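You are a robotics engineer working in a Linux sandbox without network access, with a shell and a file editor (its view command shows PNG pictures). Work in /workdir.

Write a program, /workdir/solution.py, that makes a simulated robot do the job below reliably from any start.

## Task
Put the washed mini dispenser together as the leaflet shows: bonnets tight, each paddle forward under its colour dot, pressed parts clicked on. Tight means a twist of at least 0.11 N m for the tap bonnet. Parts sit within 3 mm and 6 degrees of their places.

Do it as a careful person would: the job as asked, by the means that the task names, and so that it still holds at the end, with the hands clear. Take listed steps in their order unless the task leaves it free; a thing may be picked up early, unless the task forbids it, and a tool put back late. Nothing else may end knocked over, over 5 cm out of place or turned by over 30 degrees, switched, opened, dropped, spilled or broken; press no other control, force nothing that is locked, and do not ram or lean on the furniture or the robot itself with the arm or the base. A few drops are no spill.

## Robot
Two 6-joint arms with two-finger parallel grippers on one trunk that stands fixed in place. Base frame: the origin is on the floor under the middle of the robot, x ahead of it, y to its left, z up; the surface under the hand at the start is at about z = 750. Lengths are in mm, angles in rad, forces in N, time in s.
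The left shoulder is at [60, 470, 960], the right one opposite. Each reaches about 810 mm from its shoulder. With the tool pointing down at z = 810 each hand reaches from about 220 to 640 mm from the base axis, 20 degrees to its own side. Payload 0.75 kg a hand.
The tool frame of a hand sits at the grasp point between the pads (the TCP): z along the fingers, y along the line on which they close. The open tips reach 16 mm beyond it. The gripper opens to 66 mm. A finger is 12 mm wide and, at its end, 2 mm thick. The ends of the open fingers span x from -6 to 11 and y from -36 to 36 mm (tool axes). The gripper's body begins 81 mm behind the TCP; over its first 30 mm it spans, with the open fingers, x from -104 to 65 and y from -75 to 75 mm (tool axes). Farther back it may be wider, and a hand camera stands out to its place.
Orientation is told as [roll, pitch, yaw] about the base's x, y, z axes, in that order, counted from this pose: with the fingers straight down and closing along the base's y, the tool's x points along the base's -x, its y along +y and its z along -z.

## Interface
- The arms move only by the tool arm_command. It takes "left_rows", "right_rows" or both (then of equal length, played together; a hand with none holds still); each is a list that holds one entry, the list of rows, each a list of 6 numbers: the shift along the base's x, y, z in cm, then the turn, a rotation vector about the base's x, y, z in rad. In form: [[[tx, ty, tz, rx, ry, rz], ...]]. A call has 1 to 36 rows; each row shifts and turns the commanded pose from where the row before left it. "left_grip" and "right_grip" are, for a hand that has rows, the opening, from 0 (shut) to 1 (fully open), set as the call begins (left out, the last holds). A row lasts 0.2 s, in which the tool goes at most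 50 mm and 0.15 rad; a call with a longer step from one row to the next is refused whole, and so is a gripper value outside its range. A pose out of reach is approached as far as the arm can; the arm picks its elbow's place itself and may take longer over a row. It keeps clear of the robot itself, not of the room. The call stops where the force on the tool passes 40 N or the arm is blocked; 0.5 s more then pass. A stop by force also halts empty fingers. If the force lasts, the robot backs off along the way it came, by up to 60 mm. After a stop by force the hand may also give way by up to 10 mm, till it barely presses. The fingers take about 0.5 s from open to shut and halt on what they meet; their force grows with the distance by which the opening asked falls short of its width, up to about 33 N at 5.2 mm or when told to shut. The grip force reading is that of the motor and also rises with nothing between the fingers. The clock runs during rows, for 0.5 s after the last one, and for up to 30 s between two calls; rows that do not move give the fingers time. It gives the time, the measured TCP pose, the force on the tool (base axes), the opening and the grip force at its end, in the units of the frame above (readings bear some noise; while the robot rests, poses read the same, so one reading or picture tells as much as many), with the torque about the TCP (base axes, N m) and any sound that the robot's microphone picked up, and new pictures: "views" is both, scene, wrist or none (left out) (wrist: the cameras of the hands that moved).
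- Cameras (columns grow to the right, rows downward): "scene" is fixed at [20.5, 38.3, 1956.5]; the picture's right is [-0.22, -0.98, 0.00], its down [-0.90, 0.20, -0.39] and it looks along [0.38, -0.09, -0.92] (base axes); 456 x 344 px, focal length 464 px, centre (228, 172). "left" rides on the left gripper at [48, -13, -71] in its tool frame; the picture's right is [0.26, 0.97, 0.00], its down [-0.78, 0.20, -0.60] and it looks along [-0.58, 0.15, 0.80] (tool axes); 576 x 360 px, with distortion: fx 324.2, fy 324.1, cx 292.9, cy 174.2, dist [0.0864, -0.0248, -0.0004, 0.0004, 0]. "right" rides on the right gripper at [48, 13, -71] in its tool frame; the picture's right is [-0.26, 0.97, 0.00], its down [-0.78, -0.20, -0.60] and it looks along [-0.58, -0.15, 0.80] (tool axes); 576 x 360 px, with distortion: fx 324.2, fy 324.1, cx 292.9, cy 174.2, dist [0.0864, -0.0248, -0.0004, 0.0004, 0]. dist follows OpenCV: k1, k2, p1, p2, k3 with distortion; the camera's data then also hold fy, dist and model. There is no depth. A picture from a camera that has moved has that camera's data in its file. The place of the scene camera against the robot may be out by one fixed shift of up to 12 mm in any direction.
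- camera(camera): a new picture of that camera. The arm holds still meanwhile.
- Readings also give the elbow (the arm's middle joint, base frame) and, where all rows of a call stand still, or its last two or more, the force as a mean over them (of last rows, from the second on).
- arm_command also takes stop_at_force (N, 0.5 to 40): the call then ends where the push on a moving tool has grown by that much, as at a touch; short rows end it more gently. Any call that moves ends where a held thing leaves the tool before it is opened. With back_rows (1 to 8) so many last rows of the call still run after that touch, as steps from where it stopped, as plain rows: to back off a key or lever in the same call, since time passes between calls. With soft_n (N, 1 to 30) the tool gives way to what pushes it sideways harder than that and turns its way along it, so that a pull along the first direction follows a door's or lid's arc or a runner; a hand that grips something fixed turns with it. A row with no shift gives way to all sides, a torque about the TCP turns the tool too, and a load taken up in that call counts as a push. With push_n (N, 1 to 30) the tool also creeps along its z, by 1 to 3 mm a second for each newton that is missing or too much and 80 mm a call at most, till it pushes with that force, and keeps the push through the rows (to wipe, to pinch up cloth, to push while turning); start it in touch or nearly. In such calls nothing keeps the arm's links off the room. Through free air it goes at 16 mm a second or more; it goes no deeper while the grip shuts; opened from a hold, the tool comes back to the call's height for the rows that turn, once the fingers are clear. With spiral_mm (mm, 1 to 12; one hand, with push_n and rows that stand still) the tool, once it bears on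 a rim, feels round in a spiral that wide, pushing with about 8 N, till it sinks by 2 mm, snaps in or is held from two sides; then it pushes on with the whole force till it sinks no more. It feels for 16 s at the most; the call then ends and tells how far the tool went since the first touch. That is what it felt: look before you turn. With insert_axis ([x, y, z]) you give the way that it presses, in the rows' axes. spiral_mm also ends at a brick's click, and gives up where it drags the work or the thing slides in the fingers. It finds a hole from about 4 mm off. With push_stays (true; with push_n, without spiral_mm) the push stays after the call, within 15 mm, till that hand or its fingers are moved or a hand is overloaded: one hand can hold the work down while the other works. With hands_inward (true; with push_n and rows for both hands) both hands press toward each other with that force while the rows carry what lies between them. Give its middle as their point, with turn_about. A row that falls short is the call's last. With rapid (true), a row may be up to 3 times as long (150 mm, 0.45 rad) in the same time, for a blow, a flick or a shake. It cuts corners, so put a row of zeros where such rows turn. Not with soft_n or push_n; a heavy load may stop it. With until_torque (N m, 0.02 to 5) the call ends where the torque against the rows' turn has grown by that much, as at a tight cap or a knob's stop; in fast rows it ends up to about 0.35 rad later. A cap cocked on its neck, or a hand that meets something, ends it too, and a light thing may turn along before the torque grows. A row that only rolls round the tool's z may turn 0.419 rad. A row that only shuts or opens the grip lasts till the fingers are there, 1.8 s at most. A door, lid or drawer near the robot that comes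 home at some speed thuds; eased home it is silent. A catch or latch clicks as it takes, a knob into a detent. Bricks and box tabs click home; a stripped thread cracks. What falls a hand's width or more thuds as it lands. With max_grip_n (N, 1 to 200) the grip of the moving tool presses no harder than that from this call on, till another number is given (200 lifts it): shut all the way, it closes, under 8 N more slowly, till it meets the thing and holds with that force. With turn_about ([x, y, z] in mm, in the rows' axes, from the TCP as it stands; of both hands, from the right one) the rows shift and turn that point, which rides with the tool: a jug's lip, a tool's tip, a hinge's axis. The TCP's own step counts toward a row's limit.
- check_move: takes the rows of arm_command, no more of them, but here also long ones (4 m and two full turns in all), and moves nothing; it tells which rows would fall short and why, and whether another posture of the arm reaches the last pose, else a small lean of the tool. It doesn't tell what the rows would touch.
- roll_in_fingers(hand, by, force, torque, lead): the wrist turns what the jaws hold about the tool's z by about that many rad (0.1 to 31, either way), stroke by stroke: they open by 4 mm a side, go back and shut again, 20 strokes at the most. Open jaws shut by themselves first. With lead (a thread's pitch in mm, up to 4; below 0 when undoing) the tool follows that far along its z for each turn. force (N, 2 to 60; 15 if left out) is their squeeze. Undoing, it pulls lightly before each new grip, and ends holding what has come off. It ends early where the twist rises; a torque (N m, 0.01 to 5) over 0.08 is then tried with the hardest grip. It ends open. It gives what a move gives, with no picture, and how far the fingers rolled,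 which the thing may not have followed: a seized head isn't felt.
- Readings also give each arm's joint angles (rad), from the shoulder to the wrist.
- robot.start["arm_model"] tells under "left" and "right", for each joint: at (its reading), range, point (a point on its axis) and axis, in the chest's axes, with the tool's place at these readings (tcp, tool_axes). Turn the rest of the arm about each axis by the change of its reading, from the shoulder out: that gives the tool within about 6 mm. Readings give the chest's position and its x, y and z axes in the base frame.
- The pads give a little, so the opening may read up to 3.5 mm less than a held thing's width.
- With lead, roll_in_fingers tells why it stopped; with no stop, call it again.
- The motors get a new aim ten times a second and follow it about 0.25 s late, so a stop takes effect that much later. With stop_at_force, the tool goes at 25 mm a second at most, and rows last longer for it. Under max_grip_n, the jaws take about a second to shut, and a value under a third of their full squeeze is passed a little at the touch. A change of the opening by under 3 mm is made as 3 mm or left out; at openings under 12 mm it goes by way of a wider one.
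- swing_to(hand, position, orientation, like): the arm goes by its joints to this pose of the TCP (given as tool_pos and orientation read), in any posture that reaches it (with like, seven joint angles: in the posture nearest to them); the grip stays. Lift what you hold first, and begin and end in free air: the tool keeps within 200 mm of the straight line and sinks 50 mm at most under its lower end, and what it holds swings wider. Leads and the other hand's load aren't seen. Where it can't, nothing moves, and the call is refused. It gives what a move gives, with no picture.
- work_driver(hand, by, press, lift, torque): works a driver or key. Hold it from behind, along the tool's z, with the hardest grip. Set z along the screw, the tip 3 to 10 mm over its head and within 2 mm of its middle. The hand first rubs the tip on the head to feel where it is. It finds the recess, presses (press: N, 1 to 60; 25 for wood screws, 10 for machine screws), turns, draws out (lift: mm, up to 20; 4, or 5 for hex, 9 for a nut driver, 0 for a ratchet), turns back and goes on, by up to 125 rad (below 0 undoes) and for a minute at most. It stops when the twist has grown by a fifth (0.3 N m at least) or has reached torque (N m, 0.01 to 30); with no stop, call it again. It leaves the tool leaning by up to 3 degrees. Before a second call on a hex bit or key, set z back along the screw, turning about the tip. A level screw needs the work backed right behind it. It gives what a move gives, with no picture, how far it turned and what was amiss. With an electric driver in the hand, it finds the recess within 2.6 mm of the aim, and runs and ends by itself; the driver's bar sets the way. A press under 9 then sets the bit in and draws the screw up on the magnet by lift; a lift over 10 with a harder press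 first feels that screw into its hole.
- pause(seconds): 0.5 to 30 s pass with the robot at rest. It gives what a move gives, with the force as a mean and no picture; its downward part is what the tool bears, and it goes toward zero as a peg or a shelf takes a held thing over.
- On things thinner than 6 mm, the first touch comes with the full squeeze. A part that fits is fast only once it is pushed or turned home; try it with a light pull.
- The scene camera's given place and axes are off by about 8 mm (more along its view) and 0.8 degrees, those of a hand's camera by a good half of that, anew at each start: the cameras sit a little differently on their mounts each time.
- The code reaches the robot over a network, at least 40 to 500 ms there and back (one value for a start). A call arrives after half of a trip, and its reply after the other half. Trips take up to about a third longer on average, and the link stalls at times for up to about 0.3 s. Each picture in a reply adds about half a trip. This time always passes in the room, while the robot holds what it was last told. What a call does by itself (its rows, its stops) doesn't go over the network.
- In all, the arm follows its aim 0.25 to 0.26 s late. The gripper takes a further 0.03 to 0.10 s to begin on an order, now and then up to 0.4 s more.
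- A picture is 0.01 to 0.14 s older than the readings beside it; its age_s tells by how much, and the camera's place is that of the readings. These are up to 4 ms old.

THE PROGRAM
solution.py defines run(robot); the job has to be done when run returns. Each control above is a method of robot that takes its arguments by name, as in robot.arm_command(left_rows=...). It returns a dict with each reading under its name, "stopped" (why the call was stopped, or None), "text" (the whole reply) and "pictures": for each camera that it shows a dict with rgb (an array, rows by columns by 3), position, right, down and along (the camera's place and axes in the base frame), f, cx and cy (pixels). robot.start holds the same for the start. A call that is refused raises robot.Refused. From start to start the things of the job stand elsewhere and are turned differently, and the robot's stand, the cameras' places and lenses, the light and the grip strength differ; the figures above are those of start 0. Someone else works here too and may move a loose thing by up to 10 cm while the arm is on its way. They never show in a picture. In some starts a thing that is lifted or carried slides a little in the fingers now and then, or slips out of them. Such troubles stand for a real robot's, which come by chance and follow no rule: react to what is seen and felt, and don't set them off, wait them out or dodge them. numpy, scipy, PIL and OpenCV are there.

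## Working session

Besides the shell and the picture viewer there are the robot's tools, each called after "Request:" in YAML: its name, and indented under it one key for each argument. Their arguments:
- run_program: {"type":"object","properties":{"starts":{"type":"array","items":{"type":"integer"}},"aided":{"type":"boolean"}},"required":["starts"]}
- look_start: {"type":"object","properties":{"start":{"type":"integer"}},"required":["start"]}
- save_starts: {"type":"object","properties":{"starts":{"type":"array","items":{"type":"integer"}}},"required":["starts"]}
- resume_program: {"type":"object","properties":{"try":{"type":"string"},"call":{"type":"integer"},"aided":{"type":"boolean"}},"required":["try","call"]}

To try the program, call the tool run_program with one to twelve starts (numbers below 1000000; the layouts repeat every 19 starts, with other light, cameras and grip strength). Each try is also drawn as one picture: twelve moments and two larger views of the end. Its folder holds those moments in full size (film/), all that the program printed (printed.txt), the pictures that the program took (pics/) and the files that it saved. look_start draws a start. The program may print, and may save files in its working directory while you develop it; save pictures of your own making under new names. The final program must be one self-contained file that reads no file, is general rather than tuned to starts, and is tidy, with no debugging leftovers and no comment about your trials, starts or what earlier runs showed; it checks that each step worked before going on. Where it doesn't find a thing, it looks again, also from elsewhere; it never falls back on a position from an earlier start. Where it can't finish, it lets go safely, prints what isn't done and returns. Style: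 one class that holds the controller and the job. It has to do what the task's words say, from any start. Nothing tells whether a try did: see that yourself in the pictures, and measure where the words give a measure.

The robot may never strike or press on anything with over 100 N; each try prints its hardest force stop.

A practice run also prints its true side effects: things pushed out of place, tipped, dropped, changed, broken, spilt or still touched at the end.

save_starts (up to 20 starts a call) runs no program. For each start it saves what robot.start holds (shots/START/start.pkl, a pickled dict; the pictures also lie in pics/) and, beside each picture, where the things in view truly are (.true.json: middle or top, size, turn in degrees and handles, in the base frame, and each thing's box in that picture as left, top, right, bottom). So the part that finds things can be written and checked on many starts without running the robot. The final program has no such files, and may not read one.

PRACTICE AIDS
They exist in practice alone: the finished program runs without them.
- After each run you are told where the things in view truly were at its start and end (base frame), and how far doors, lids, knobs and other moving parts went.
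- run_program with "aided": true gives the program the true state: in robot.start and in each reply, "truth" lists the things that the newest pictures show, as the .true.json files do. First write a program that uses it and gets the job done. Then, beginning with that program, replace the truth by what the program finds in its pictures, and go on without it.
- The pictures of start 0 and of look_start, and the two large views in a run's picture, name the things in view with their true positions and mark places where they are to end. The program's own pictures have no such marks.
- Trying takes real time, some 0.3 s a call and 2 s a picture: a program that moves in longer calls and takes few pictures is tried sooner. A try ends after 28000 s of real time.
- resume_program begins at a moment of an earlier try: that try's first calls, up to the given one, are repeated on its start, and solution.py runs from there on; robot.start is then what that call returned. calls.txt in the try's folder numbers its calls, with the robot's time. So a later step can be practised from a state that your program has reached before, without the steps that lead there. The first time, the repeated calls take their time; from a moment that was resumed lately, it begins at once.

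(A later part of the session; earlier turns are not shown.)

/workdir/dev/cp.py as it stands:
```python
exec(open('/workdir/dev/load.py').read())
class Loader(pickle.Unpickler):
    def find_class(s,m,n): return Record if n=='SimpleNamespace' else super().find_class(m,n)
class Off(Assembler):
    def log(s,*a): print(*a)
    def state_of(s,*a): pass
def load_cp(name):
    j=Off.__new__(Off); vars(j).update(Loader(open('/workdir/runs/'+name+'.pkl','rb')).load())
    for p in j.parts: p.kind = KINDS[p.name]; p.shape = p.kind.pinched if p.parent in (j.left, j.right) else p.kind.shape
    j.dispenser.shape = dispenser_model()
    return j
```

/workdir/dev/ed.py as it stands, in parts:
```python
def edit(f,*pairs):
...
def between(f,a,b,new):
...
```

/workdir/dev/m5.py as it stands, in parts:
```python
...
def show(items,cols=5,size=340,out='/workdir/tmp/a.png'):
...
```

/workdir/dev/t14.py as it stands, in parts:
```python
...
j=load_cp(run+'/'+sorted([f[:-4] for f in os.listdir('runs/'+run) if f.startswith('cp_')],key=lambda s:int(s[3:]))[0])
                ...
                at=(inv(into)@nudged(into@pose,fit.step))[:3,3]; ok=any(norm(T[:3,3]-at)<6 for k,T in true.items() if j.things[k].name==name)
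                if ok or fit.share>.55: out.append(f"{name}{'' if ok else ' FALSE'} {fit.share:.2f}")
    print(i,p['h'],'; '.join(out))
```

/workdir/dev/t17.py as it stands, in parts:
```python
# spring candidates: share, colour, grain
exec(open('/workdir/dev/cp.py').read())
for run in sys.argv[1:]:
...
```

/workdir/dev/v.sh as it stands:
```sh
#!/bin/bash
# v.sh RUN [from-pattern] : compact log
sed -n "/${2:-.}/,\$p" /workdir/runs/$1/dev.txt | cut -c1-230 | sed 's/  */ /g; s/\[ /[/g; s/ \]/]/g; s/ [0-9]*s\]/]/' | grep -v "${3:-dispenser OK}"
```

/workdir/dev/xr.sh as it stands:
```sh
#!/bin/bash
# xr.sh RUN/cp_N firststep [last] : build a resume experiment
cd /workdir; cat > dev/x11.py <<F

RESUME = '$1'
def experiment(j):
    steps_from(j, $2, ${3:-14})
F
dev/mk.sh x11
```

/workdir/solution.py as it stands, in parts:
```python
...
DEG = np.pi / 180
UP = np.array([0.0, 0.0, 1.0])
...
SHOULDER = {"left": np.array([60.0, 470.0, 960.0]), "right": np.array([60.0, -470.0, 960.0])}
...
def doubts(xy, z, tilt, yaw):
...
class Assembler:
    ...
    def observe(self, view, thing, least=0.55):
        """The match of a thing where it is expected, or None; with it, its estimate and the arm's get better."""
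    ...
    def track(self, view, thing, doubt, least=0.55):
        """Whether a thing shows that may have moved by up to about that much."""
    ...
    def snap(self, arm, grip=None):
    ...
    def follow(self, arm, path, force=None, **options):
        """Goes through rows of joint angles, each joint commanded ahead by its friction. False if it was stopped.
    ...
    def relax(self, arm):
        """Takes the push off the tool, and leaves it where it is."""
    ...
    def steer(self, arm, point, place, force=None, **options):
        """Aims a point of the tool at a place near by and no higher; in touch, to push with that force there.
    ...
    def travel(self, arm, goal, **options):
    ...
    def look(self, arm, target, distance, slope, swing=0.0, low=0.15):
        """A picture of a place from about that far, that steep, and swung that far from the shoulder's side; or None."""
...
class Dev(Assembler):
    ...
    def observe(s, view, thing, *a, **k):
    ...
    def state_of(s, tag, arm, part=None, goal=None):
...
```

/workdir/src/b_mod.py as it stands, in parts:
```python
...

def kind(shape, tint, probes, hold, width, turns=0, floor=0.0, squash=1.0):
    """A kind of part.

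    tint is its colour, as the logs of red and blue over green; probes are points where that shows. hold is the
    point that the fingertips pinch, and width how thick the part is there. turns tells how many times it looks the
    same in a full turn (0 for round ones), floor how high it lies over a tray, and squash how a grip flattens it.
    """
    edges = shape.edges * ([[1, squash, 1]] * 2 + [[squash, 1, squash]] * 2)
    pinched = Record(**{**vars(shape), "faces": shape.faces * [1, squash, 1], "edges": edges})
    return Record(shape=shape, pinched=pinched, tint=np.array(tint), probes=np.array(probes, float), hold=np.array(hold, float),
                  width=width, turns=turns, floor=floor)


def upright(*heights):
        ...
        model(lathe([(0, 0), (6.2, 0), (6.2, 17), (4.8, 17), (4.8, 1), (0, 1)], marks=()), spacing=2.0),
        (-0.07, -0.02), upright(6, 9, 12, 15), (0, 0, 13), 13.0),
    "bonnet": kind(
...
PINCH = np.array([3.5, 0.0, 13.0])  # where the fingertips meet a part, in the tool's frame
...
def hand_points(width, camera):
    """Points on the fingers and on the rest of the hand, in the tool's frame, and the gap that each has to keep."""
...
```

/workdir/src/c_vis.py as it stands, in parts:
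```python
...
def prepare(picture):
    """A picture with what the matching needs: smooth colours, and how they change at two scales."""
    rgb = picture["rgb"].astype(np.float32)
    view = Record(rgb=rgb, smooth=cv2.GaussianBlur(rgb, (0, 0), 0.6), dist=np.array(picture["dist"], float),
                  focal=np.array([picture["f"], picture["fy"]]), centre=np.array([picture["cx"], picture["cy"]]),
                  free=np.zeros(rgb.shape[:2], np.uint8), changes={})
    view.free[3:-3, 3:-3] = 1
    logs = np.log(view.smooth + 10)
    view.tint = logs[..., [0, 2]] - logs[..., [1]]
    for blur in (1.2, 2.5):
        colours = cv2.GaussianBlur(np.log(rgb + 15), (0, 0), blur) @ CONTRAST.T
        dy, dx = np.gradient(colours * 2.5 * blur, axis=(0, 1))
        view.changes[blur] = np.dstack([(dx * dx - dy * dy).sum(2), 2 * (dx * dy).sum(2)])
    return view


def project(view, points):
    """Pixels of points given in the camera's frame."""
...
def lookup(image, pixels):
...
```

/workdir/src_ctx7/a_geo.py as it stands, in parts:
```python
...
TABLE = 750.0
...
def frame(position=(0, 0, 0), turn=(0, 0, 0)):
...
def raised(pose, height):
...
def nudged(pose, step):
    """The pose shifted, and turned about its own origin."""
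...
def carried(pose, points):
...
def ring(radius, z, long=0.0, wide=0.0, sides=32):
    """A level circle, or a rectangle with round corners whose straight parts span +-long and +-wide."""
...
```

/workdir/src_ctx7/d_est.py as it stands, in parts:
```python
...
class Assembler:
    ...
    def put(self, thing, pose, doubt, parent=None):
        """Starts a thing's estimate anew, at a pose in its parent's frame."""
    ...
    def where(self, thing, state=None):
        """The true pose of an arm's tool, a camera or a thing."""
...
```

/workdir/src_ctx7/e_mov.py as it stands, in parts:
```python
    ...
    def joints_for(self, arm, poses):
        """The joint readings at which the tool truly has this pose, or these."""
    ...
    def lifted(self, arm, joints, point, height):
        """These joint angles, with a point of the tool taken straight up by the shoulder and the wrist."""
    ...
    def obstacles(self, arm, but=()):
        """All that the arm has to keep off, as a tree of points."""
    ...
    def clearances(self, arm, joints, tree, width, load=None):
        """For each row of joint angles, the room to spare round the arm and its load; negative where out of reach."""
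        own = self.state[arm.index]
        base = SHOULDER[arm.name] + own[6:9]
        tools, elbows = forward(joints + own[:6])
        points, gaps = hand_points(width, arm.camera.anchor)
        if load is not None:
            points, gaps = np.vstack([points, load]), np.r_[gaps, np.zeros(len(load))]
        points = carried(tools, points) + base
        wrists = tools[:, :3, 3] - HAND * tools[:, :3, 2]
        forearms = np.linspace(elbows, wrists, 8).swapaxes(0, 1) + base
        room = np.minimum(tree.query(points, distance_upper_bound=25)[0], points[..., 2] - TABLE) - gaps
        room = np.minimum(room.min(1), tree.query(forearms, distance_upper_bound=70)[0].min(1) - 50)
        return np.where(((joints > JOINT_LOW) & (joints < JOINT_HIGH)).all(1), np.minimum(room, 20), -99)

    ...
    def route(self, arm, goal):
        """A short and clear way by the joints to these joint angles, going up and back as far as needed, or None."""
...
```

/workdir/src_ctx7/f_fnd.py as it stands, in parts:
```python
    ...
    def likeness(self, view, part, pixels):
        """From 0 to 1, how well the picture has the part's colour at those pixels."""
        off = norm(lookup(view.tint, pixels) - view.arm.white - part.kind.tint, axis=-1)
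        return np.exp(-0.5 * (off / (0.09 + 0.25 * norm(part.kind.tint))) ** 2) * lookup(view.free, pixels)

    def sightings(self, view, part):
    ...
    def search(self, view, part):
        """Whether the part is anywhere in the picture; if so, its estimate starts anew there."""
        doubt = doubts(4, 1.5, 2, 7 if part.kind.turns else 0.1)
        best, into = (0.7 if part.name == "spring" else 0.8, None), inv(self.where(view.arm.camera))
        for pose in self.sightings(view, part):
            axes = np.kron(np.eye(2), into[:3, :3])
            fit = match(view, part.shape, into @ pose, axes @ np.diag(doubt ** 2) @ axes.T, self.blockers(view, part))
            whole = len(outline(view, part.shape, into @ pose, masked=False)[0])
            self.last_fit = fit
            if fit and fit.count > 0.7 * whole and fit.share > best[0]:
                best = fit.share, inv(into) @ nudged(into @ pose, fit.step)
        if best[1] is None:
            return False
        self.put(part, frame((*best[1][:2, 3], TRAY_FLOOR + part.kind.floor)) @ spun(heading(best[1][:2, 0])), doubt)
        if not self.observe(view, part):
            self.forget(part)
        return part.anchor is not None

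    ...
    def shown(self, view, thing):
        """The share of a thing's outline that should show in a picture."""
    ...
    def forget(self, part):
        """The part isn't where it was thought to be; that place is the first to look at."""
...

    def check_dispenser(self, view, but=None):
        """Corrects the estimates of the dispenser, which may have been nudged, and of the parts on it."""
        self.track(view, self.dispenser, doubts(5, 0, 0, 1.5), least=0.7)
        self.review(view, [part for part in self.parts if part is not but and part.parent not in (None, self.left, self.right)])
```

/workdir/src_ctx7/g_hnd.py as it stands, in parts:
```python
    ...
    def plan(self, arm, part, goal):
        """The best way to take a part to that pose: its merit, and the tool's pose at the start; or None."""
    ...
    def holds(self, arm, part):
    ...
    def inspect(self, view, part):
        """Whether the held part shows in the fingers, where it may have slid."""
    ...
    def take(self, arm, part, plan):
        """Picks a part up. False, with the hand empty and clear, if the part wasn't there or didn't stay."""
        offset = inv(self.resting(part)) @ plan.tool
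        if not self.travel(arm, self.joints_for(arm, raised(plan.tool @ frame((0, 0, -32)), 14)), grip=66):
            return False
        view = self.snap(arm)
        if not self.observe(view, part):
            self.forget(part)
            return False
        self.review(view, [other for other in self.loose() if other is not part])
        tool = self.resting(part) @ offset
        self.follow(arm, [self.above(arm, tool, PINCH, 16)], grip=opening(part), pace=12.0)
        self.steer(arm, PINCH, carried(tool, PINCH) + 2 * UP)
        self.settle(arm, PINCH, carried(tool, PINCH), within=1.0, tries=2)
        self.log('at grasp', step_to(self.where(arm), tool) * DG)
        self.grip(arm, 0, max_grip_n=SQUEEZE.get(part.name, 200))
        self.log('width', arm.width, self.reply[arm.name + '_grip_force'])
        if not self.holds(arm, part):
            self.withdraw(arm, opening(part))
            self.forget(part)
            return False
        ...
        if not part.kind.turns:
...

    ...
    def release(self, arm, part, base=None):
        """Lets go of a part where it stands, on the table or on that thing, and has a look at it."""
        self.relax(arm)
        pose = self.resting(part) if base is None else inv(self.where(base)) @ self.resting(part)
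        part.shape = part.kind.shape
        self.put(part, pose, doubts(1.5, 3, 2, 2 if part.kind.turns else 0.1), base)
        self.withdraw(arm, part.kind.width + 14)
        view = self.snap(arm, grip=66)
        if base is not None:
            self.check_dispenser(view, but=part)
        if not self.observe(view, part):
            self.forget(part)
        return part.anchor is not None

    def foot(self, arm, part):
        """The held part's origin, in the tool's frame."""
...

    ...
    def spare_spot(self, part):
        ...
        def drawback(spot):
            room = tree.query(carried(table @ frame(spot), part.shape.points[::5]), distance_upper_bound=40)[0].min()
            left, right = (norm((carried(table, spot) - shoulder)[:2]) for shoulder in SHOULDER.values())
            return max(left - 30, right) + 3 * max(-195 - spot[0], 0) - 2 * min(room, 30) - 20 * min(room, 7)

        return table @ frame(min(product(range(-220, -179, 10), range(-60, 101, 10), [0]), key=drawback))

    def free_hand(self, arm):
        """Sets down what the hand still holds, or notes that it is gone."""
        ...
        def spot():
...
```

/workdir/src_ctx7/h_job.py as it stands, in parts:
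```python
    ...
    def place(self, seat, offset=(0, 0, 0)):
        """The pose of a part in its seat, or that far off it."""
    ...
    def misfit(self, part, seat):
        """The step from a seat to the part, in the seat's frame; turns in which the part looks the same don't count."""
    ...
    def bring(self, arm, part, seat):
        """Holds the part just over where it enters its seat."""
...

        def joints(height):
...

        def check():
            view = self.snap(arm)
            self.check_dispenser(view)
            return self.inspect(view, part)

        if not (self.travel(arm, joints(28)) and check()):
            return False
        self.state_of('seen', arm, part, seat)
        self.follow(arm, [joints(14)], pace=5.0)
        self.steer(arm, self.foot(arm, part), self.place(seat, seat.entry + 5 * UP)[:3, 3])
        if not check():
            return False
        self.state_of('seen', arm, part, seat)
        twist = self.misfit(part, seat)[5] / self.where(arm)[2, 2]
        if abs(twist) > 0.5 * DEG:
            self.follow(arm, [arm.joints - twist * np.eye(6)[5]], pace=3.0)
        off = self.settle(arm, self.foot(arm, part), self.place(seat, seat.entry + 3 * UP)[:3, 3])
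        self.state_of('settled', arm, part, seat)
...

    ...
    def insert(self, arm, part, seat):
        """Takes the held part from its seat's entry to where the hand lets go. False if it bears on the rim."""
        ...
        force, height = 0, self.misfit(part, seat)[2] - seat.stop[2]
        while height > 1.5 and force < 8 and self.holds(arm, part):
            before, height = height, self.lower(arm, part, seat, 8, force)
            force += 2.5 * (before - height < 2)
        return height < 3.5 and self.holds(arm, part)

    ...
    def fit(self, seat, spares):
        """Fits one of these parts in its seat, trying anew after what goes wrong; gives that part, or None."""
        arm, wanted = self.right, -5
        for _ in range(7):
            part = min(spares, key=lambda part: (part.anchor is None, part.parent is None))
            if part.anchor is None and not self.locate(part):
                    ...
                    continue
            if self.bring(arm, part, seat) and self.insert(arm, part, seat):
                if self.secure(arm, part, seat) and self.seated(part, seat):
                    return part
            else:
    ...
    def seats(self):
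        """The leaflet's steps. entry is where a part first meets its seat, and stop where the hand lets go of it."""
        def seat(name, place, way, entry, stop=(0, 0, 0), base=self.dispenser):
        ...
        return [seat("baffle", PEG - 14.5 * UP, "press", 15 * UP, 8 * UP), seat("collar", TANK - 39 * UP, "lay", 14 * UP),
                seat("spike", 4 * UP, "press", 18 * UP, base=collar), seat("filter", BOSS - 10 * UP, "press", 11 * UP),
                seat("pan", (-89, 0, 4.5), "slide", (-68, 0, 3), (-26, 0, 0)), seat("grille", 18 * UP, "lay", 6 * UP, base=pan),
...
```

```bash
cd /workdir; cat > tmp/e.py <<'F'
exec(open('/workdir/dev/ed.py').read())
edit('src/c_vis.py',("""    view.tint = logs[..., [0, 2]] - logs[..., [1]]
""","""    view.tint = logs[..., [0, 2]] - logs[..., [1]]
    view.grain = cv2.GaussianBlur(np.abs(logs - cv2.GaussianBlur(logs, (0, 0), 2.0)).mean(2), (0, 0), 1.5)
"""),("smooth colours, and how they change at two scales","smooth colours, their tint and grain, and how they change at two scales"))
edit('src/b_mod.py',("turns=0, floor=0.0, squash=1.0):","turns=0, floor=0.0, squash=1.0, grain=1e-4):"),
 ("    tint is its colour, as the logs of red and blue over green; probes are points where that shows. hold is the\n    point that","    tint is its colour, as the logs of red and blue over green; probes are points where that and its grain show.\n    hold is the point that"),
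 ("width=width, turns=turns, floor=floor)","width=width, turns=turns, floor=floor, grain=grain)"),
 ("(-0.07, -0.02), upright(6, 9, 12, 15), (0, 0, 13), 13.0)","(-0.07, -0.02), np.r_[ring(4, 4, sides=4), ring(4, 13, sides=4)], (0, 0, 13), 13.0, grain=0.09)"))
edit('src/f_fnd.py',("""        return np.exp(-0.5 * (off / (0.09 + 0.25 * norm(part.kind.tint))) ** 2) * lookup(view.free, pixels)
""","""        grainy = np.minimum(lookup(view.grain, pixels) / part.kind.grain, 1) * lookup(view.free, pixels)
        return grainy * np.exp(-0.5 * (off / (0.09 + 0.25 * norm(part.kind.tint))) ** 2)
"""),
("""        best, into = (0.7 if part.name == "spring" else 0.8, None), inv""","""        best, into = (0.7 if part.name == "spring" else 0.8, None), inv"""),
("""            if fit and fit.count > 0.7 * whole and fit.share > best[0]:
                best = fit.share, inv(into) @ nudged(into @ pose, fit.step)
""","""            if fit and fit.count > 0.7 * whole:
                seen = nudged(into @ pose, fit.step)
                colour = self.likeness(view, part, project(view, carried(seen, part.kind.probes))).mean()
                best = max(best, (fit.share - max(0.65 - colour, 0), inv(into) @ seen), key=lambda found: found[0])
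"""))
edit('src/e_mov.py',("""        room = np.minimum(tree.query(points, distance_upper_bound=25)[0], points[..., 2] - TABLE) - gaps
""","""        trunk = points[..., 0] + np.maximum(points[..., 2] - 800, 0) - np.where(gaps > 0, 198, 170)
        room = np.min([tree.query(points, distance_upper_bound=25)[0], points[..., 2] - TABLE, trunk], axis=0) - gaps
"""))
edit('dev/t14.py',("""                if ok or fit.share>.55: out.append(f"{name}{'' if ok else ' FALSE'} {fit.share:.2f}")""",
"""                c=j.likeness(v,part,project(v,carried(nudged(into@pose,fit.step),part.kind.probes))).mean(); m=fit.share-max(.65-c,0)
                if ok or m>.65: out.append(f"{name}{'' if ok else ' FALSE'} {fit.share:.2f}/{c:.2f}")"""))
F
python3 tmp/e.py; python3 dev/t14.py 021_start0 7,8,9,13,14,15 > tmp/o1 & python3 dev/t14.py 021_start6 7,8,9,10,11,12,16,17; wait; cat tmp/o1
```

```text
7 right pan FALSE 0.66/0.95; pan 1.00/0.59; pan FALSE 0.84/0.79; grille 0.93/0.99; grille FALSE 0.75/0.70; grille FALSE 0.81/0.80; plunger 0.99/0.91; plunger 1.00/0.91; plunger 1.00/0.91; spring 0.97/0.84; bonnet FALSE 0.72/0.90
8 right plunger 1.00/0.89; plunger 0.98/0.92; plunger 0.98/0.92; plunger 1.00/0.89; spring FALSE 0.71/0.81; spring 0.85/0.69; spring FALSE 0.69/0.64; bonnet 0.93/0.99; bonnet 0.99/0.80; bonnet 0.97/0.80; red paddle 0.99/0.74; red paddle 0.99/0.74; red paddle 0.95/0.74
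9 right pan 0.92/0.98; pan FALSE 0.69/0.99; pan FALSE 0.69/0.98; pan FALSE 0.70/0.97; grille 0.87/0.99; grille 0.85/0.99; plunger 0.98/0.95; plunger 0.96/0.95; bonnet 0.95/0.99; bonnet 0.96/0.99; red paddle 0.97/0.99; red paddle 0.96/0.99; red paddle 0.96/0.99; red paddle 0.96/0.99; blue paddle 1.00/0.95; blue paddle 1.00/0.95; blue paddle 0.99/0.95; blue paddle 0.99/0.95
10 right pan FALSE 0.80/0.60; pan 0.98/0.59; grille 0.93/0.79; grille FALSE 0.72/0.91; plunger 0.98/0.91; plunger 0.98/0.91; plunger 0.98/0.91; spring FALSE 0.87/0.79; spring 0.79/0.89; spring FALSE 0.67/0.81; bonnet 0.93/0.99
11 right spike FALSE 0.71/0.62; pan 0.98/0.96; pan 0.98/0.96; pan FALSE 0.83/0.79; pan 0.98/0.98; spring 0.82/0.84; spring FALSE 0.69/0.69
12 right pan 0.99/0.98; pan 0.99/0.98; pan FALSE 0.86/0.99; pan 0.99/0.98; grille FALSE 0.67/0.90; grille FALSE 0.74/0.82; grille FALSE 0.71/0.87; spring 0.73/0.22
16 left baffle 0.74/0.59; baffle 0.73/0.61; collar 0.97/0.88; collar 0.97/0.88; collar 0.97/0.88; collar 0.97/0.88; spike 0.88/0.99; spike 0.89/0.99; filter 0.95/0.96; filter 0.93/0.96; bonnet FALSE 0.70/0.97; bonnet FALSE 0.70/0.97; bonnet FALSE 0.71/0.98; blue paddle FALSE 0.77/0.77; blue paddle FALSE 0.81/0.73
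17 left baffle 0.85/0.97; baffle 0.84/0.97; baffle 0.85/0.96; baffle 0.84/0.96; spike 0.83/0.98; spike 0.85/0.98; filter 0.93/0.84; filter 0.95/0.84; blue paddle FALSE 0.81/0.71
7 right spike FALSE 0.75/0.68; pan 1.00/0.59; pan 1.00/0.59; pan 1.00/0.59; grille 0.92/0.99; grille 0.93/0.99; grille FALSE 0.80/0.98; spring FALSE 0.67/0.78; bonnet FALSE 0.78/0.83; bonnet FALSE 0.71/0.92
8 right plunger 0.98/0.90; plunger 1.00/0.91; plunger 1.00/0.91; plunger 0.98/0.90; spring 0.78/0.77; spring 0.77/0.93; bonnet 0.96/0.99; bonnet 0.99/0.99; bonnet 0.98/0.99; red paddle 0.95/0.75; red paddle 0.94/0.75; red paddle 0.95/0.75
9 right pan 0.89/0.99; pan 0.90/0.99; pan 0.95/0.99; pan 0.95/0.99; grille 0.90/0.98; grille 0.82/0.96; grille 0.91/0.98; grille FALSE 0.75/0.84; spring FALSE 0.65/0.76; spring FALSE 0.69/0.64; bonnet 0.98/0.99; red paddle 0.95/0.97; red paddle 0.95/0.97; red paddle 0.95/0.97; blue paddle 0.97/1.00; blue paddle 0.96/0.99; blue paddle 0.97/1.00; blue paddle 0.99/0.99
13 left collar 0.92/0.99; collar 0.92/0.99; collar 0.92/0.99; collar 0.92/0.99; filter 0.98/0.86; filter 1.00/0.86
14 left spike 0.85/0.99; filter 0.98/0.82; filter 1.00/0.82
15 left baffle 0.86/0.99; baffle 0.87/0.99; baffle 0.87/0.99; filter 1.00/0.66; pan FALSE 0.65/0.98
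```

```bash
cd /workdir; cat > tmp/e.py <<'F'
exec(open('/workdir/dev/ed.py').read())
between('src/h_job.py',"""        def check():""","""        twist = self.misfit""",'''        def check():
            view = self.snap(arm)
            self.check_dispenser(view, seat.base)
            return self.inspect(view, part)

        for _ in range(3):
            if not (self.travel(arm, joints(28)) and check()):
                return False
            self.state_of('seen', arm, part, seat)
            self.follow(arm, [joints(14)], pace=5.0)
            self.steer(arm, self.foot(arm, part), self.place(seat, seat.entry + 5 * UP)[:3, 3])
            if not check():
                return False
            self.state_of('seen', arm, part, seat)
            if norm(self.misfit(part, seat)[3:5]) < 3.5 * DEG:
                break
''')
edit('src/h_job.py',("while height > 1.5 and force < 8","while height > 2 and force < 8"),
 ("return height < 3.5 and self.holds(arm, part)","return height < max(3.5, 0.5 * (seat.entry - seat.stop)[2]) and self.holds(arm, part)"),
 ("""            view = self.snap(arm, grip=66)
            self.check_dispenser(view, but=part)
            if not self.observe(view, part):
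                return False
        return self.clicked""","""            if not self.confirm(arm, part):
                return False
        return self.clicked"""),
 ("self.check_dispenser(view, but=part)\n                if not self.observe(view, part):","self.check_dispenser(view, but=part)\n                if not self.observe(view, part):"),
 ("        for _ in range(7):\n            part = min","        for attempt in range(7):\n            part = min"),
 ("""            if self.bring(arm, part, seat) and self.insert(arm, part, seat):
""","""            brought = self.bring(arm, part, seat)
            if brought and self.insert(arm, part, seat):
"""),
 ("""                self.relax(arm)
                self.free_hand(arm)
""","""                self.relax(arm)
                if attempt % 3 == 2 or not (brought and self.holds(arm, part)):
                    self.free_hand(arm)
"""))
between('src/g_hnd.py',"""        view = self.snap(arm, grip=66)
        if base is not None""","    def foot(",'''        return self.confirm(arm, part)

    def confirm(self, arm, part):
        """Whether a part is about where it was left; a second look is taken from farther off."""
        view = self.snap(arm, grip=66)
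        for attempt in range(2):
            if attempt:
                view = self.look(arm, carried(self.where(part), part.kind.hold), 200, 55 * DEG)
            if view is not None:
                if part.parent is not None:
                    self.check_dispenser(view, but=part)
                if self.track(view, part, attempt * doubts(5, 5, 4, 4)) if attempt else self.observe(view, part):
                    return True
        self.forget(part)
        return False

''')
between('src/f_fnd.py',"    def check_dispenser",None,'''    def check_dispenser(self, view, base=None, but=None):
        """Corrects the estimates of the dispenser, which may have been nudged, and of the parts on it.

        A base is a part that counts even where little of it shows.
        """
        self.track(view, self.dispenser, doubts(5, 0, 0, 1.5), least=0.7)
        for part in self.parts:
            if part is not but and part.parent not in (None, self.left, self.right) and (part is base or self.shown(view, part) > 0.6):
                self.observe(view, part)
''')
F
python3 tmp/e.py; dev/xr.sh 022_start3/cp_134 2 6; sed -i 's/for attempt in range(7)/for attempt in range(3)/' solution.py
```

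```text
(no output)
```

Request:
resume_program:
  try: "022_start3"
  call: 134
  aided: true

```text
start 3: the program ran to its end; ended at 554 s after 63 calls; force stops 0; side effects: none; picture: runs/025_start3/film.png
truly, at the start (base frame, mm): mini dispenser middle [466.0, -3.0, 870.0], turned -94.0 degrees; bottle collar middle [350.0, 260.0, 778.0], turned -90.0 degrees; tap plunger middle [293.0, -173.0, 780.0], turned -90.0 degrees; tap spring middle [293.0, -223.0, 763.0], turned -90.0 degrees; tap plunger middle [355.0, -173.0, 780.0], turned -90.0 degrees; tap spring middle [355.0, -223.0, 763.0], turned -90.0 degrees; drip pan middle [513.0, -285.0, 766.0], turned -90.0 degrees; drip grille middle [427.0, -285.0, 769.0], turned -90.0 degrees; tank baffle middle [510.0, 465.0, 770.0], turned 167.0 degrees; bottle spike middle [345.0, 395.0, 773.0], turned -90.0 degrees; air filter middle [401.0, 386.0, 764.0], turned -128.0 degrees; tap bonnet middle [293.0, -279.0, 767.0], turned -90.0 degrees; red paddle middle [325.0, -337.0, 764.0], turned -90.0 degrees; tap bonnet middle [355.0, -279.0, 767.0], turned -90.0 degrees; blue paddle middle [325.0, -397.0, 764.0], turned -90.0 degrees; parts tray middle [405.0, -285.0, 756.0], turned -90.0 degrees
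truly, at the end (base frame, mm): mini dispenser middle [466.0, -3.0, 870.0], turned -94.0 degrees; bottle collar middle [508.0, -5.0, 964.0], turned 138.0 degrees; tap plunger middle [293.0, -173.0, 780.0], turned -90.0 degrees; tap spring middle [293.0, -223.0, 763.0], turned -90.0 degrees; tap plunger middle [355.0, -173.0, 780.0], turned -90.0 degrees; tap spring middle [355.0, -223.0, 763.0], turned -90.0 degrees; drip pan middle [513.0, -285.0, 766.0], turned -90.0 degrees; drip grille middle [427.0, -285.0, 769.0], turned -90.0 degrees; bottle spike middle [508.0, -5.0, 968.0], turned -63.0 degrees; air filter middle [273.0, -20.0, 760.0], turned 160.0 degrees; tap bonnet middle [293.0, -279.0, 767.0], turned -90.0 degrees; red paddle middle [325.0, -337.0, 764.0], turned -90.0 degrees; tap bonnet middle [355.0, -279.0, 767.0], turned -90.0 degrees; blue paddle middle [325.0, -397.0, 764.0], turned -90.0 degrees; parts tray middle [405.0, 305.0, 756.0], turned -90.0 degrees; parts tray middle [405.0, -285.0, 756.0], turned -90.0 degrees
truly, parts that move: blue cold water paddle turns from 0 (shut) to 20 (open) degrees: -0 at the start, -0 to -0 on the way, -0 at the end; red hot water paddle turns from 0 (shut) to 20 (open) degrees: -0 at the start, -0 to -0 on the way, -0 at the end
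calls 197 pics 11 real 289
```

```bash
cd /workdir; dev/v.sh 025_start3 | grep -v route
```

```text
[134] STEP 2 spike
[134] plan right spike None
[134] plan left spike lean 0 here 2.7 there 4.0 q [-1.15 0.86 1.14 0. 1.17 -0.06]
[134] plan right spike None
[137] pic 0 left spike OK share 0.92 n 181 surprise 0.8 step [-0.44 0.12 0.51 0.05 0.05 0.04]
[137] pic 0 left filter OK share 1.00 n 69 surprise 0.7 step [0.15 0.07 -0.47 -0.01 0.02 -0.01]
[140] at grasp [0.15 -0.16 0.16 -0.06 -0.01 -0.09]
[141] width 15.4 32.8
[143] pic 1 left spike OK share 0.88 n 139 surprise 0.8 step [-0.31 0.6 0.1 0.29 -0.18 -0.08]
[143] spin merit 3.948543558715905
[145] set F [-0.2 0. 3.6] w 15.4 q3 1.15 lag [0. 25. 1. 0. 1. 2.] part [0.61 -1.27 5.74 -0.67 -0.41 0.14] Tz -0.01 <[274.0, -20.0, 772.0] yaw -139.0 tilt 2 z [752.0, 792.0]> 
[146] set F [-5.7 11.9 10.6] w 15.4 q3 1.15 lag [0. 36. 4. -0. -6. -0.] part [0.7 -1.49 2.53 -0.61 -0.39 0.14] Tz 0.0 <[274.0, -21.0, 770.0] yaw -139.0 tilt 1 z [750.0, 790.0]> 
[150] pic 2 left spike OK share 0.85 n 190 surprise 1.0 step [-0.38 -1.3 2.49 -0.55 0.03 0.01]
[151] plan right spike lean 34 here 1.9 there 0.3 q [0.82 0.66 0.95 -0.06 0.96 0.05]
[153] pic 3 right spike OK share 0.91 n 141 surprise 1.8 step [-0.53 -0.26 -1.42 -0.1 -0.06 -0.17]
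[153] pic 3 right pan OK share 0.88 n 144 surprise 0.6 step [0.12 -0.18 0.02 0.01 -0.12 -0.15]
[153] pic 3 right grille OK share 0.88 n 90 surprise 1.7 step [-0.66 -0.11 -0.43 -0.06 0. 0.14]
[153] pic 3 right plunger OK share 0.87 n 55 surprise 0.8 step [0.15 0.07 0.21 -0. -0.05 -0.14]
[153] pic 3 right spring OK share 0.76 n 25 surprise 0.2 step [-0.06 0.04 -0.03 0. -0.01 -0.02]
[153] pic 3 right bonnet OK share 0.94 n 36 surprise 0.4 step [0.01 0.11 -0.03 0. 0.01 0.01]
[157] at grasp [0.52 1.03 -0.94 -0.02 0.08 0.15]
[158] width 15.4 33.0
[160] pic 4 right spike OK share 0.87 n 193 surprise 0.8 step [-0.34 -0.07 -0.34 1.11 -0.12 -0.81]
[160] spin merit 0.6284664514871565
[162] pic 5 right dispenser NO None
[162] pic 5 right dispenser NO None
[162] pic 5 right dispenser NO None
[162] pic 5 right collar OK share 0.88 n 102 surprise 0.8 step [-0.51 0.17 0.09 0. 0. -0.01]
[162] pic 5 right spike OK share 0.88 n 192 surprise 0.4 step [-0.01 -0.11 0.02 0.07 0.2 -0.11]
[162] seen F [1.2 0.3 2.5] w 15.4 q3 0.91 lag [4. 19. 13. -10. 2. 5.] part [2.16 0.15 46.46 -3.03 -0.49 -0.14] Tz -0.04 <[508.0, -5.0, 1010.0] yaw -62.0 tilt 3 z [990.0, 1031.0]> 
[165] pic 6 right dispenser NO None
[165] pic 6 right dispenser NO None
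[165] pic 6 right dispenser NO None
[165] pic 6 right collar OK share 0.91 n 124 surprise 3.8 step [1.52 -0.15 -0.3 -0.02 0.04 0.06]
[165] pic 6 right spike OK share 0.92 n 194 surprise 0.3 step [-0. -0.06 0.02 0.02 0.25 -0.07]
[165] seen F [-6.4 -6.2 -0.5] w 15.4 q3 0.92 lag [-1. 22. 2. -6. -2. -2.] part [0.37 0.76 23.56 -0.78 -0.66 0.04] Tz 0.0 <[507.0, -6.0, 987.0] yaw -63.0 tilt 1 z [968.0, 1007.0]> 
[167] settled F [-8.9 -9.5 -2.3] w 15.4 q3 0.92 lag [-0. 21. -1. -2. 1. -1.] part [-0.36 0.29 19.89 -0.26 -0.82 -0.08] Tz -0.01 <[507.0, -6.0, 984.0] yaw -63.0 tilt 1 z [964.0, 1004.0]> 
[168] lower 8 0 F [-4.7 -4.8 0.4] w 15.4 q3 0.92 lag [0. 23. 2. 0. -1. -7.] part [-0.14 0.53 12.87 0.36 -1.03 -0.05] Tz -0.01 <[507.0, -6.0, 976.0] yaw -63.0 tilt 1 z [956.0, 996.0]> 
[169] lower 8 0.0 F [2.1 1.5 2.7] w 15.4 q3 0.92 lag [0. 25. -2. -5. 5. 0.] part [0.42 0.65 6.82 0.71 -1.02 -0.04] Tz -0.02 <[508.0, -5.0, 972.0] yaw -63.0 tilt 1 z [952.0, 992.0]> 
[170] lower 8 0.0 F [-4.8 -4.6 3.] w 15.4 q3 0.92 lag [2. 29. 2. -7. 2. 0.] part [1.25 -0.15 5.95 0.65 -1.14 -0.16] Tz -0.06 <[508.0, -5.0, 969.0] yaw -63.0 tilt 1 z [949.0, 989.0]> 
[171] lower 8 2.5 F [-9.2 -9.1 2.6] w 15.4 q3 0.91 lag [-0. 32. 11. -0. 1. -3.] part [1.03 -0.04 5. 0.99 -1.22 0.06] Tz -0.02 <[508.0, -5.0, 969.0] yaw -63.0 tilt 1 z [949.0, 989.0]> 
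[172] lower 8 5.0 F [-8. -9.4 6.] w 15.4 q3 0.90 lag [-2. 41. 11. 3. 6. -6.] part [1. 0.8 4.92 1.1 -1.24 -0.11] Tz -0.01 <[508.0, -5.0, 969.0] yaw -63.0 tilt 1 z [949.0, 988.0]> 
[173] lower 8 7.5 F [2.2 2.9 14.9] w 15.4 q3 0.89 lag [2. 45. 20. -6. 4. 2.] part [1.42 -0.28 4.92 1.27 -1.23 -0.13] Tz -0.01 <[508.0, -5.0, 968.0] yaw -63.0 tilt 1 z [948.0, 988.0]> 
[174] lower 3 6 F [-1.2 0.3 10.7] w 15.4 q3 0.89 lag [-2. 42. 8. 1. 13. -7.] part [1.39 0.97 4.93 1.27 -1.4 0.01] Tz -0.01 <[509.0, -5.0, 968.0] yaw -64.0 tilt 2 z [948.0, 988.0]> 
[175] >> heard: snap
[175] lower 3 13 F [2.4 0.8 19.5] w 15.4 q3 0.90 lag [-0. 61. 13. -3. 19. -2.] part [0.57 0.6 2.98 1.49 -1.35 -0.09] Tz 0.07 <[508.0, -5.0, 967.0] yaw -64.0 tilt 1 z [948.0, 987.0]> 
[179] pic 7 right dispenser NO None
[179] pic 7 right dispenser NO None
[179] pic 7 right dispenser NO None
[179] pic 7 right spike OK share 0.91 n 108 surprise 1.0 step [0.43 -0.34 -0.78 -1.46 0.05 -0.65]
[179] let go [0.72 0.61 4.32 -1.16 0.9 0.11] <[508.0, -5.0, 968.0] yaw -63.0 tilt 0 z [948.0, 987.0]>
[179] misfit spike [0.72 0.61 4.32 -1.16 0.9 0.11] <[508.0, -5.0, 968.0] yaw -63.0 tilt 0 z [948.0, 987.0]> <[466.0, -3.0, 870.0] yaw -94.0 tilt 0 z [750.0, 989.0]>
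[179] CHECKPOINT done 2 spike 179
[179] STEP 3 filter
[179] plan right filter None
[179] plan left filter lean 0 here 3.5 there 4.0 q [-1.15 0.88 1.14 0. 1.15 -0.06]
[179] plan right filter None
[182] pic 8 left filter OK share 0.94 n 93 surprise 0.7 step [0.06 -0.3 0.31 0.12 0.1 0.07]
[186] at grasp [0.24 0.66 0.49 -0.01 0.04 0.14]
[187] width 18.6 33.2
[189] pic 9 left filter OK share 1.00 n 85 surprise 1.6 step [-0.31 1.47 0.41 0.17 0.09 0.05]
[189] spin merit 3.9586774558673397
[191] set F [1.7 -1.4 2.6] w 18.6 q3 1.15 lag [0. 24. 3. 5. 1. -1.] part [0.2 -1.86 5.96 -0.77 -0.26 0.08] Tz -0.03 <[274.0, -20.0, 766.0] yaw 160.0 tilt 1 z [756.0, 776.0]> 
[192] set F [-2.7 5.6 7.8] w 18.6 q3 1.16 lag [0. 32. -3. 5. 1. 0.] part [-0.51 -0.23 -1.3 -0.46 -0.13 0.08] Tz -0.02 <[273.0, -20.0, 760.0] yaw 160.0 tilt 1 z [750.0, 770.0]> 
[196] pic 10 left filter OK share 0.96 n 97 surprise 0.4 step [0.44 -0.42 0.11 -0.15 0.36 0.28]
[197] plan right filter lean 38 here 1.7 there 3.3 q [0.65 0.55 1.1 0.04 0.86 -0.11]
[197] plan right filter lean 38 here 1.7 there 3.3 q [0.65 0.55 1.1 0.04 0.86 -0.11]
[197] FAILED 3
```

```bash
cd /workdir; dev/v.sh 025_start3 | tail -8; python3 - <<'F'
exec(open('/workdir/dev/cp.py').read())
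j=load_cp('025_start3/cp_179'); p=j.parts[3]; j.put(p,frame((273,-20,750)),np.ones(6)); arm=j.right; arm.width=66
seat=j.seats()[3]; plan=j.plan(arm,p,j.place(seat)); 
g=j.joints_for(arm, raised(plan.tool @ frame((0, 0, -32)), 14)); print(g, j.clearances(arm,np.array([g,arm.joints]),j.obstacles(arm),66)); print(j.route(arm,g))
print(j.where(arm))
F
```

```text
[192] set F [-2.7 5.6 7.8] w 18.6 q3 1.16 lag [0. 32. -3. 5. 1. 0.] part [-0.51 -0.23 -1.3 -0.46 -0.13 0.08] Tz -0.02 <[273.0, -20.0, 760.0] yaw 160.0 tilt 1 z [750.0, 770.0]> 
[196] pic 10 left filter OK share 0.96 n 97 surprise 0.4 step [0.44 -0.42 0.11 -0.15 0.36 0.28]
[196] route 1002.7809630442662 [20. 20.]
[197] plan right filter lean 38 here 1.7 there 3.3 q [0.65 0.55 1.1 0.04 0.86 -0.11]
[197] route inf [20. -3.06]
[197] plan right filter lean 38 here 1.7 there 3.3 q [0.65 0.55 1.1 0.04 0.86 -0.11]
[197] route inf [20. -3.06]
[197] FAILED 3
plan right filter lean 38 here 1.8 there 3.2 q [ 0.65  0.55  1.1   0.04  0.86 -0.11]
[ 0.83  0.67  1.56  0.77  1.06 -2.  ] [-3.1 20. ]
route inf [20.  -3.1]
None
[[  -0.63   -0.67    0.39  501.41]
 [  -0.54    0.74    0.4   -12.02]
 [  -0.56    0.04   -0.83 1026.37]
 [   0.      0.      0.      1.  ]]
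```

```bash
cd /workdir; python3 - <<'F'
exec(open('/workdir/dev/cp.py').read())
j=load_cp('025_start3/cp_179'); p=j.parts[3]; j.put(p,frame((273,-20,750)),np.ones(6)); arm=j.right; arm.width=66
seat=j.seats()[3]; plan=j.plan(arm,p,j.place(seat)); tree=j.obstacles(arm)
for T in (plan.tool, raised(plan.tool @ frame((0, 0, -32)), 14)):
    print(T); P,g=hand_points(66,arm.camera.anchor); W=carried(T,P); tr=W[:,0]+np.maximum(W[:,2]-800,0)-198-g; k=tr.argmin(); print('trunk',tr[k],P[k],W[k]); d=tree.query(W)[0]-g; k=d.argmin(); print('tree',d[k],P[k],W[k])
g=j.joints_for(arm,T)
for h in (10,40,90,140): print(h,j.clearances(arm,j.lifted(arm,g,PINCH,h)[None],tree,66), j.lifted(arm,g,PINCH,h))
F
```

```text
plan right filter lean 38 here 1.8 there 3.2 q [ 0.65  0.55  1.1   0.04  0.86 -0.11]
[[  0.56  -0.71  -0.44 276.71]
 [ -0.56  -0.71   0.44 -23.71]
 [ -0.62   0.    -0.79 776.4 ]
 [  0.     0.     0.     1.  ]]
trunk 43.3452402970072 [-14.03  50.54 -20.46] [242.06 -60.53 801.16]
tree 7.002357628757441 [   4.87  -52.83 -108.  ] [363.8  -36.08 858.5 ]
[[  0.56  -0.71  -0.44 290.64]
 [ -0.56  -0.71   0.44 -37.64]
 [ -0.62   0.    -0.79 815.62]
 [  0.     0.     0.     1.  ]]
trunk 62.63230937090452 [ 2.   35.11 15.68] [260.1  -56.75 802.03]
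tree -3.1508981646152114 [  28.02  -75.02 -108.  ] [406.31 -47.22 883.47]
10 [-3.01] [ 0.83  0.65  1.56  0.77  1.08 -2.  ]
40 [-3.28] [ 0.82  0.59  1.56  0.77  1.13 -2.  ]
90 [12.4] [ 0.81  0.49  1.56  0.77  1.18 -2.  ]
140 [20.] [ 0.81  0.39  1.56  0.77  1.21 -2.  ]
```

```bash
cd /workdir; cat > tmp/e.py <<'F'
exec(open('/workdir/dev/ed.py').read())
edit('src/g_hnd.py',("""        if not self.travel(arm, self.joints_for(arm, raised(plan.tool @ frame((0, 0, -32)), 14)), grip=66):
            return False
""","""        near = self.joints_for(arm, np.array([raised(plan.tool @ frame(-back * UP), up) for back, up in ((32, 14), (10, 30), (0, 22))]))
        if not self.travel(arm, near[np.minimum(self.clearances(arm, near, self.obstacles(arm), 66), 3).argmax()], grip=66):
            return False
"""),
("""            left, right = (norm((carried(table, spot) - shoulder)[:2]) for shoulder in SHOULDER.values())
            return max(left - 30, right) + 3 * max(-195 - spot[0], 0) - 2 * min(room, 30) - 20 * min(room, 7)

        return table @ frame(min(product(range(-220, -179, 10), range(-60, 101, 10), [0]), key=drawback))""",
"""            place = carried(table, spot)
            left, right = (norm((place - shoulder)[:2]) for shoulder in SHOULDER.values())
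            cramped = 3 * max(-195 - spot[0], 0) + 3 * max(300 - place[0], 0)
            return max(left - 30, right) + cramped - 2 * min(room, 30) - 20 * min(room, 7)

        return table @ frame(min(product(range(-220, -149, 10), range(-60, 101, 10), [0]), key=drawback))"""))
edit('src/h_job.py',('seat("spike", 4 * UP, "press", 18 * UP, base=collar)','seat("spike", 8 * UP, "press", 14 * UP, base=collar)'))
F
python3 tmp/e.py; dev/xr.sh 025_start3/cp_179 3 ; sed -i 's/for attempt in range(7)/for attempt in range(3)/' solution.py; (for n in 0 1 2 3 4 5 6 7 8 9; do python3 dev/d1.py $n > tmp/dry$n.txt 2>&1; done &) ; (for n in 10 11 12 13 14 15 16 17 18; do python3 dev/d1.py $n > tmp/dry$n.txt 2>&1; done &) 
```

```text
(no output)
```

Request:
resume_program:
  try: "025_start3"
  call: 179
  aided: true

```text
start 3: the program ran to its end; ended at 713 s after 79 calls; force stops 0; side effects: none; picture: runs/026_start3/film.png
truly, at the start (base frame, mm): mini dispenser middle [466.0, -3.0, 870.0], turned -94.0 degrees; bottle collar middle [350.0, 260.0, 778.0], turned -90.0 degrees; tap plunger middle [293.0, -173.0, 780.0], turned -90.0 degrees; tap spring middle [293.0, -223.0, 763.0], turned -90.0 degrees; tap plunger middle [355.0, -173.0, 780.0], turned -90.0 degrees; tap spring middle [355.0, -223.0, 763.0], turned -90.0 degrees; drip pan middle [513.0, -285.0, 766.0], turned -90.0 degrees; drip grille middle [427.0, -285.0, 769.0], turned -90.0 degrees; tank baffle middle [510.0, 465.0, 770.0], turned 167.0 degrees; bottle spike middle [345.0, 395.0, 773.0], turned -90.0 degrees; air filter middle [401.0, 386.0, 764.0], turned -128.0 degrees; tap bonnet middle [293.0, -279.0, 767.0], turned -90.0 degrees; red paddle middle [325.0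, -337.0, 764.0], turned -90.0 degrees; tap bonnet middle [355.0, -279.0, 767.0], turned -90.0 degrees; blue paddle middle [325.0, -397.0, 764.0], turned -90.0 degrees; parts tray middle [405.0, -285.0, 756.0], turned -90.0 degrees
truly, at the end (base frame, mm): mini dispenser middle [466.0, -3.0, 870.0], turned -94.0 degrees; bottle collar middle [507.0, -6.0, 964.0], turned 138.0 degrees; tap plunger middle [293.0, -173.0, 780.0], turned -90.0 degrees; tap spring middle [293.0, -223.0, 763.0], turned -90.0 degrees; tap plunger middle [355.0, -173.0, 780.0], turned -90.0 degrees; tap spring middle [355.0, -223.0, 763.0], turned -90.0 degrees; drip pan middle [377.0, 3.0, 770.0], turned -94.0 degrees; drip grille middle [427.0, -285.0, 769.0], turned -90.0 degrees; bottle spike middle [507.0, -6.0, 968.0], turned -62.0 degrees; air filter middle [561.0, -86.0, 990.0], turned -108.0 degrees; tap bonnet middle [293.0, -279.0, 767.0], turned -90.0 degrees; red paddle middle [325.0, -337.0, 764.0], turned -90.0 degrees; tap bonnet middle [355.0, -279.0, 767.0], turned -90.0 degrees; blue paddle middle [325.0, -397.0, 764.0], turned -90.0 degrees; parts tray middle [405.0, -285.0, 756.0], turned -90.0 degrees; parts tray middle [405.0, 305.0, 756.0], turned -90.0 degrees
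truly, parts that move: blue cold water paddle turns from 0 (shut) to 20 (open) degrees: -0 at the start, -0 to -0 on the way, -0 at the end; red hot water paddle turns from 0 (shut) to 20 (open) degrees: -0 at the start, -0 to -0 on the way, -0 at the end
calls 258 pics 14 real 354
```

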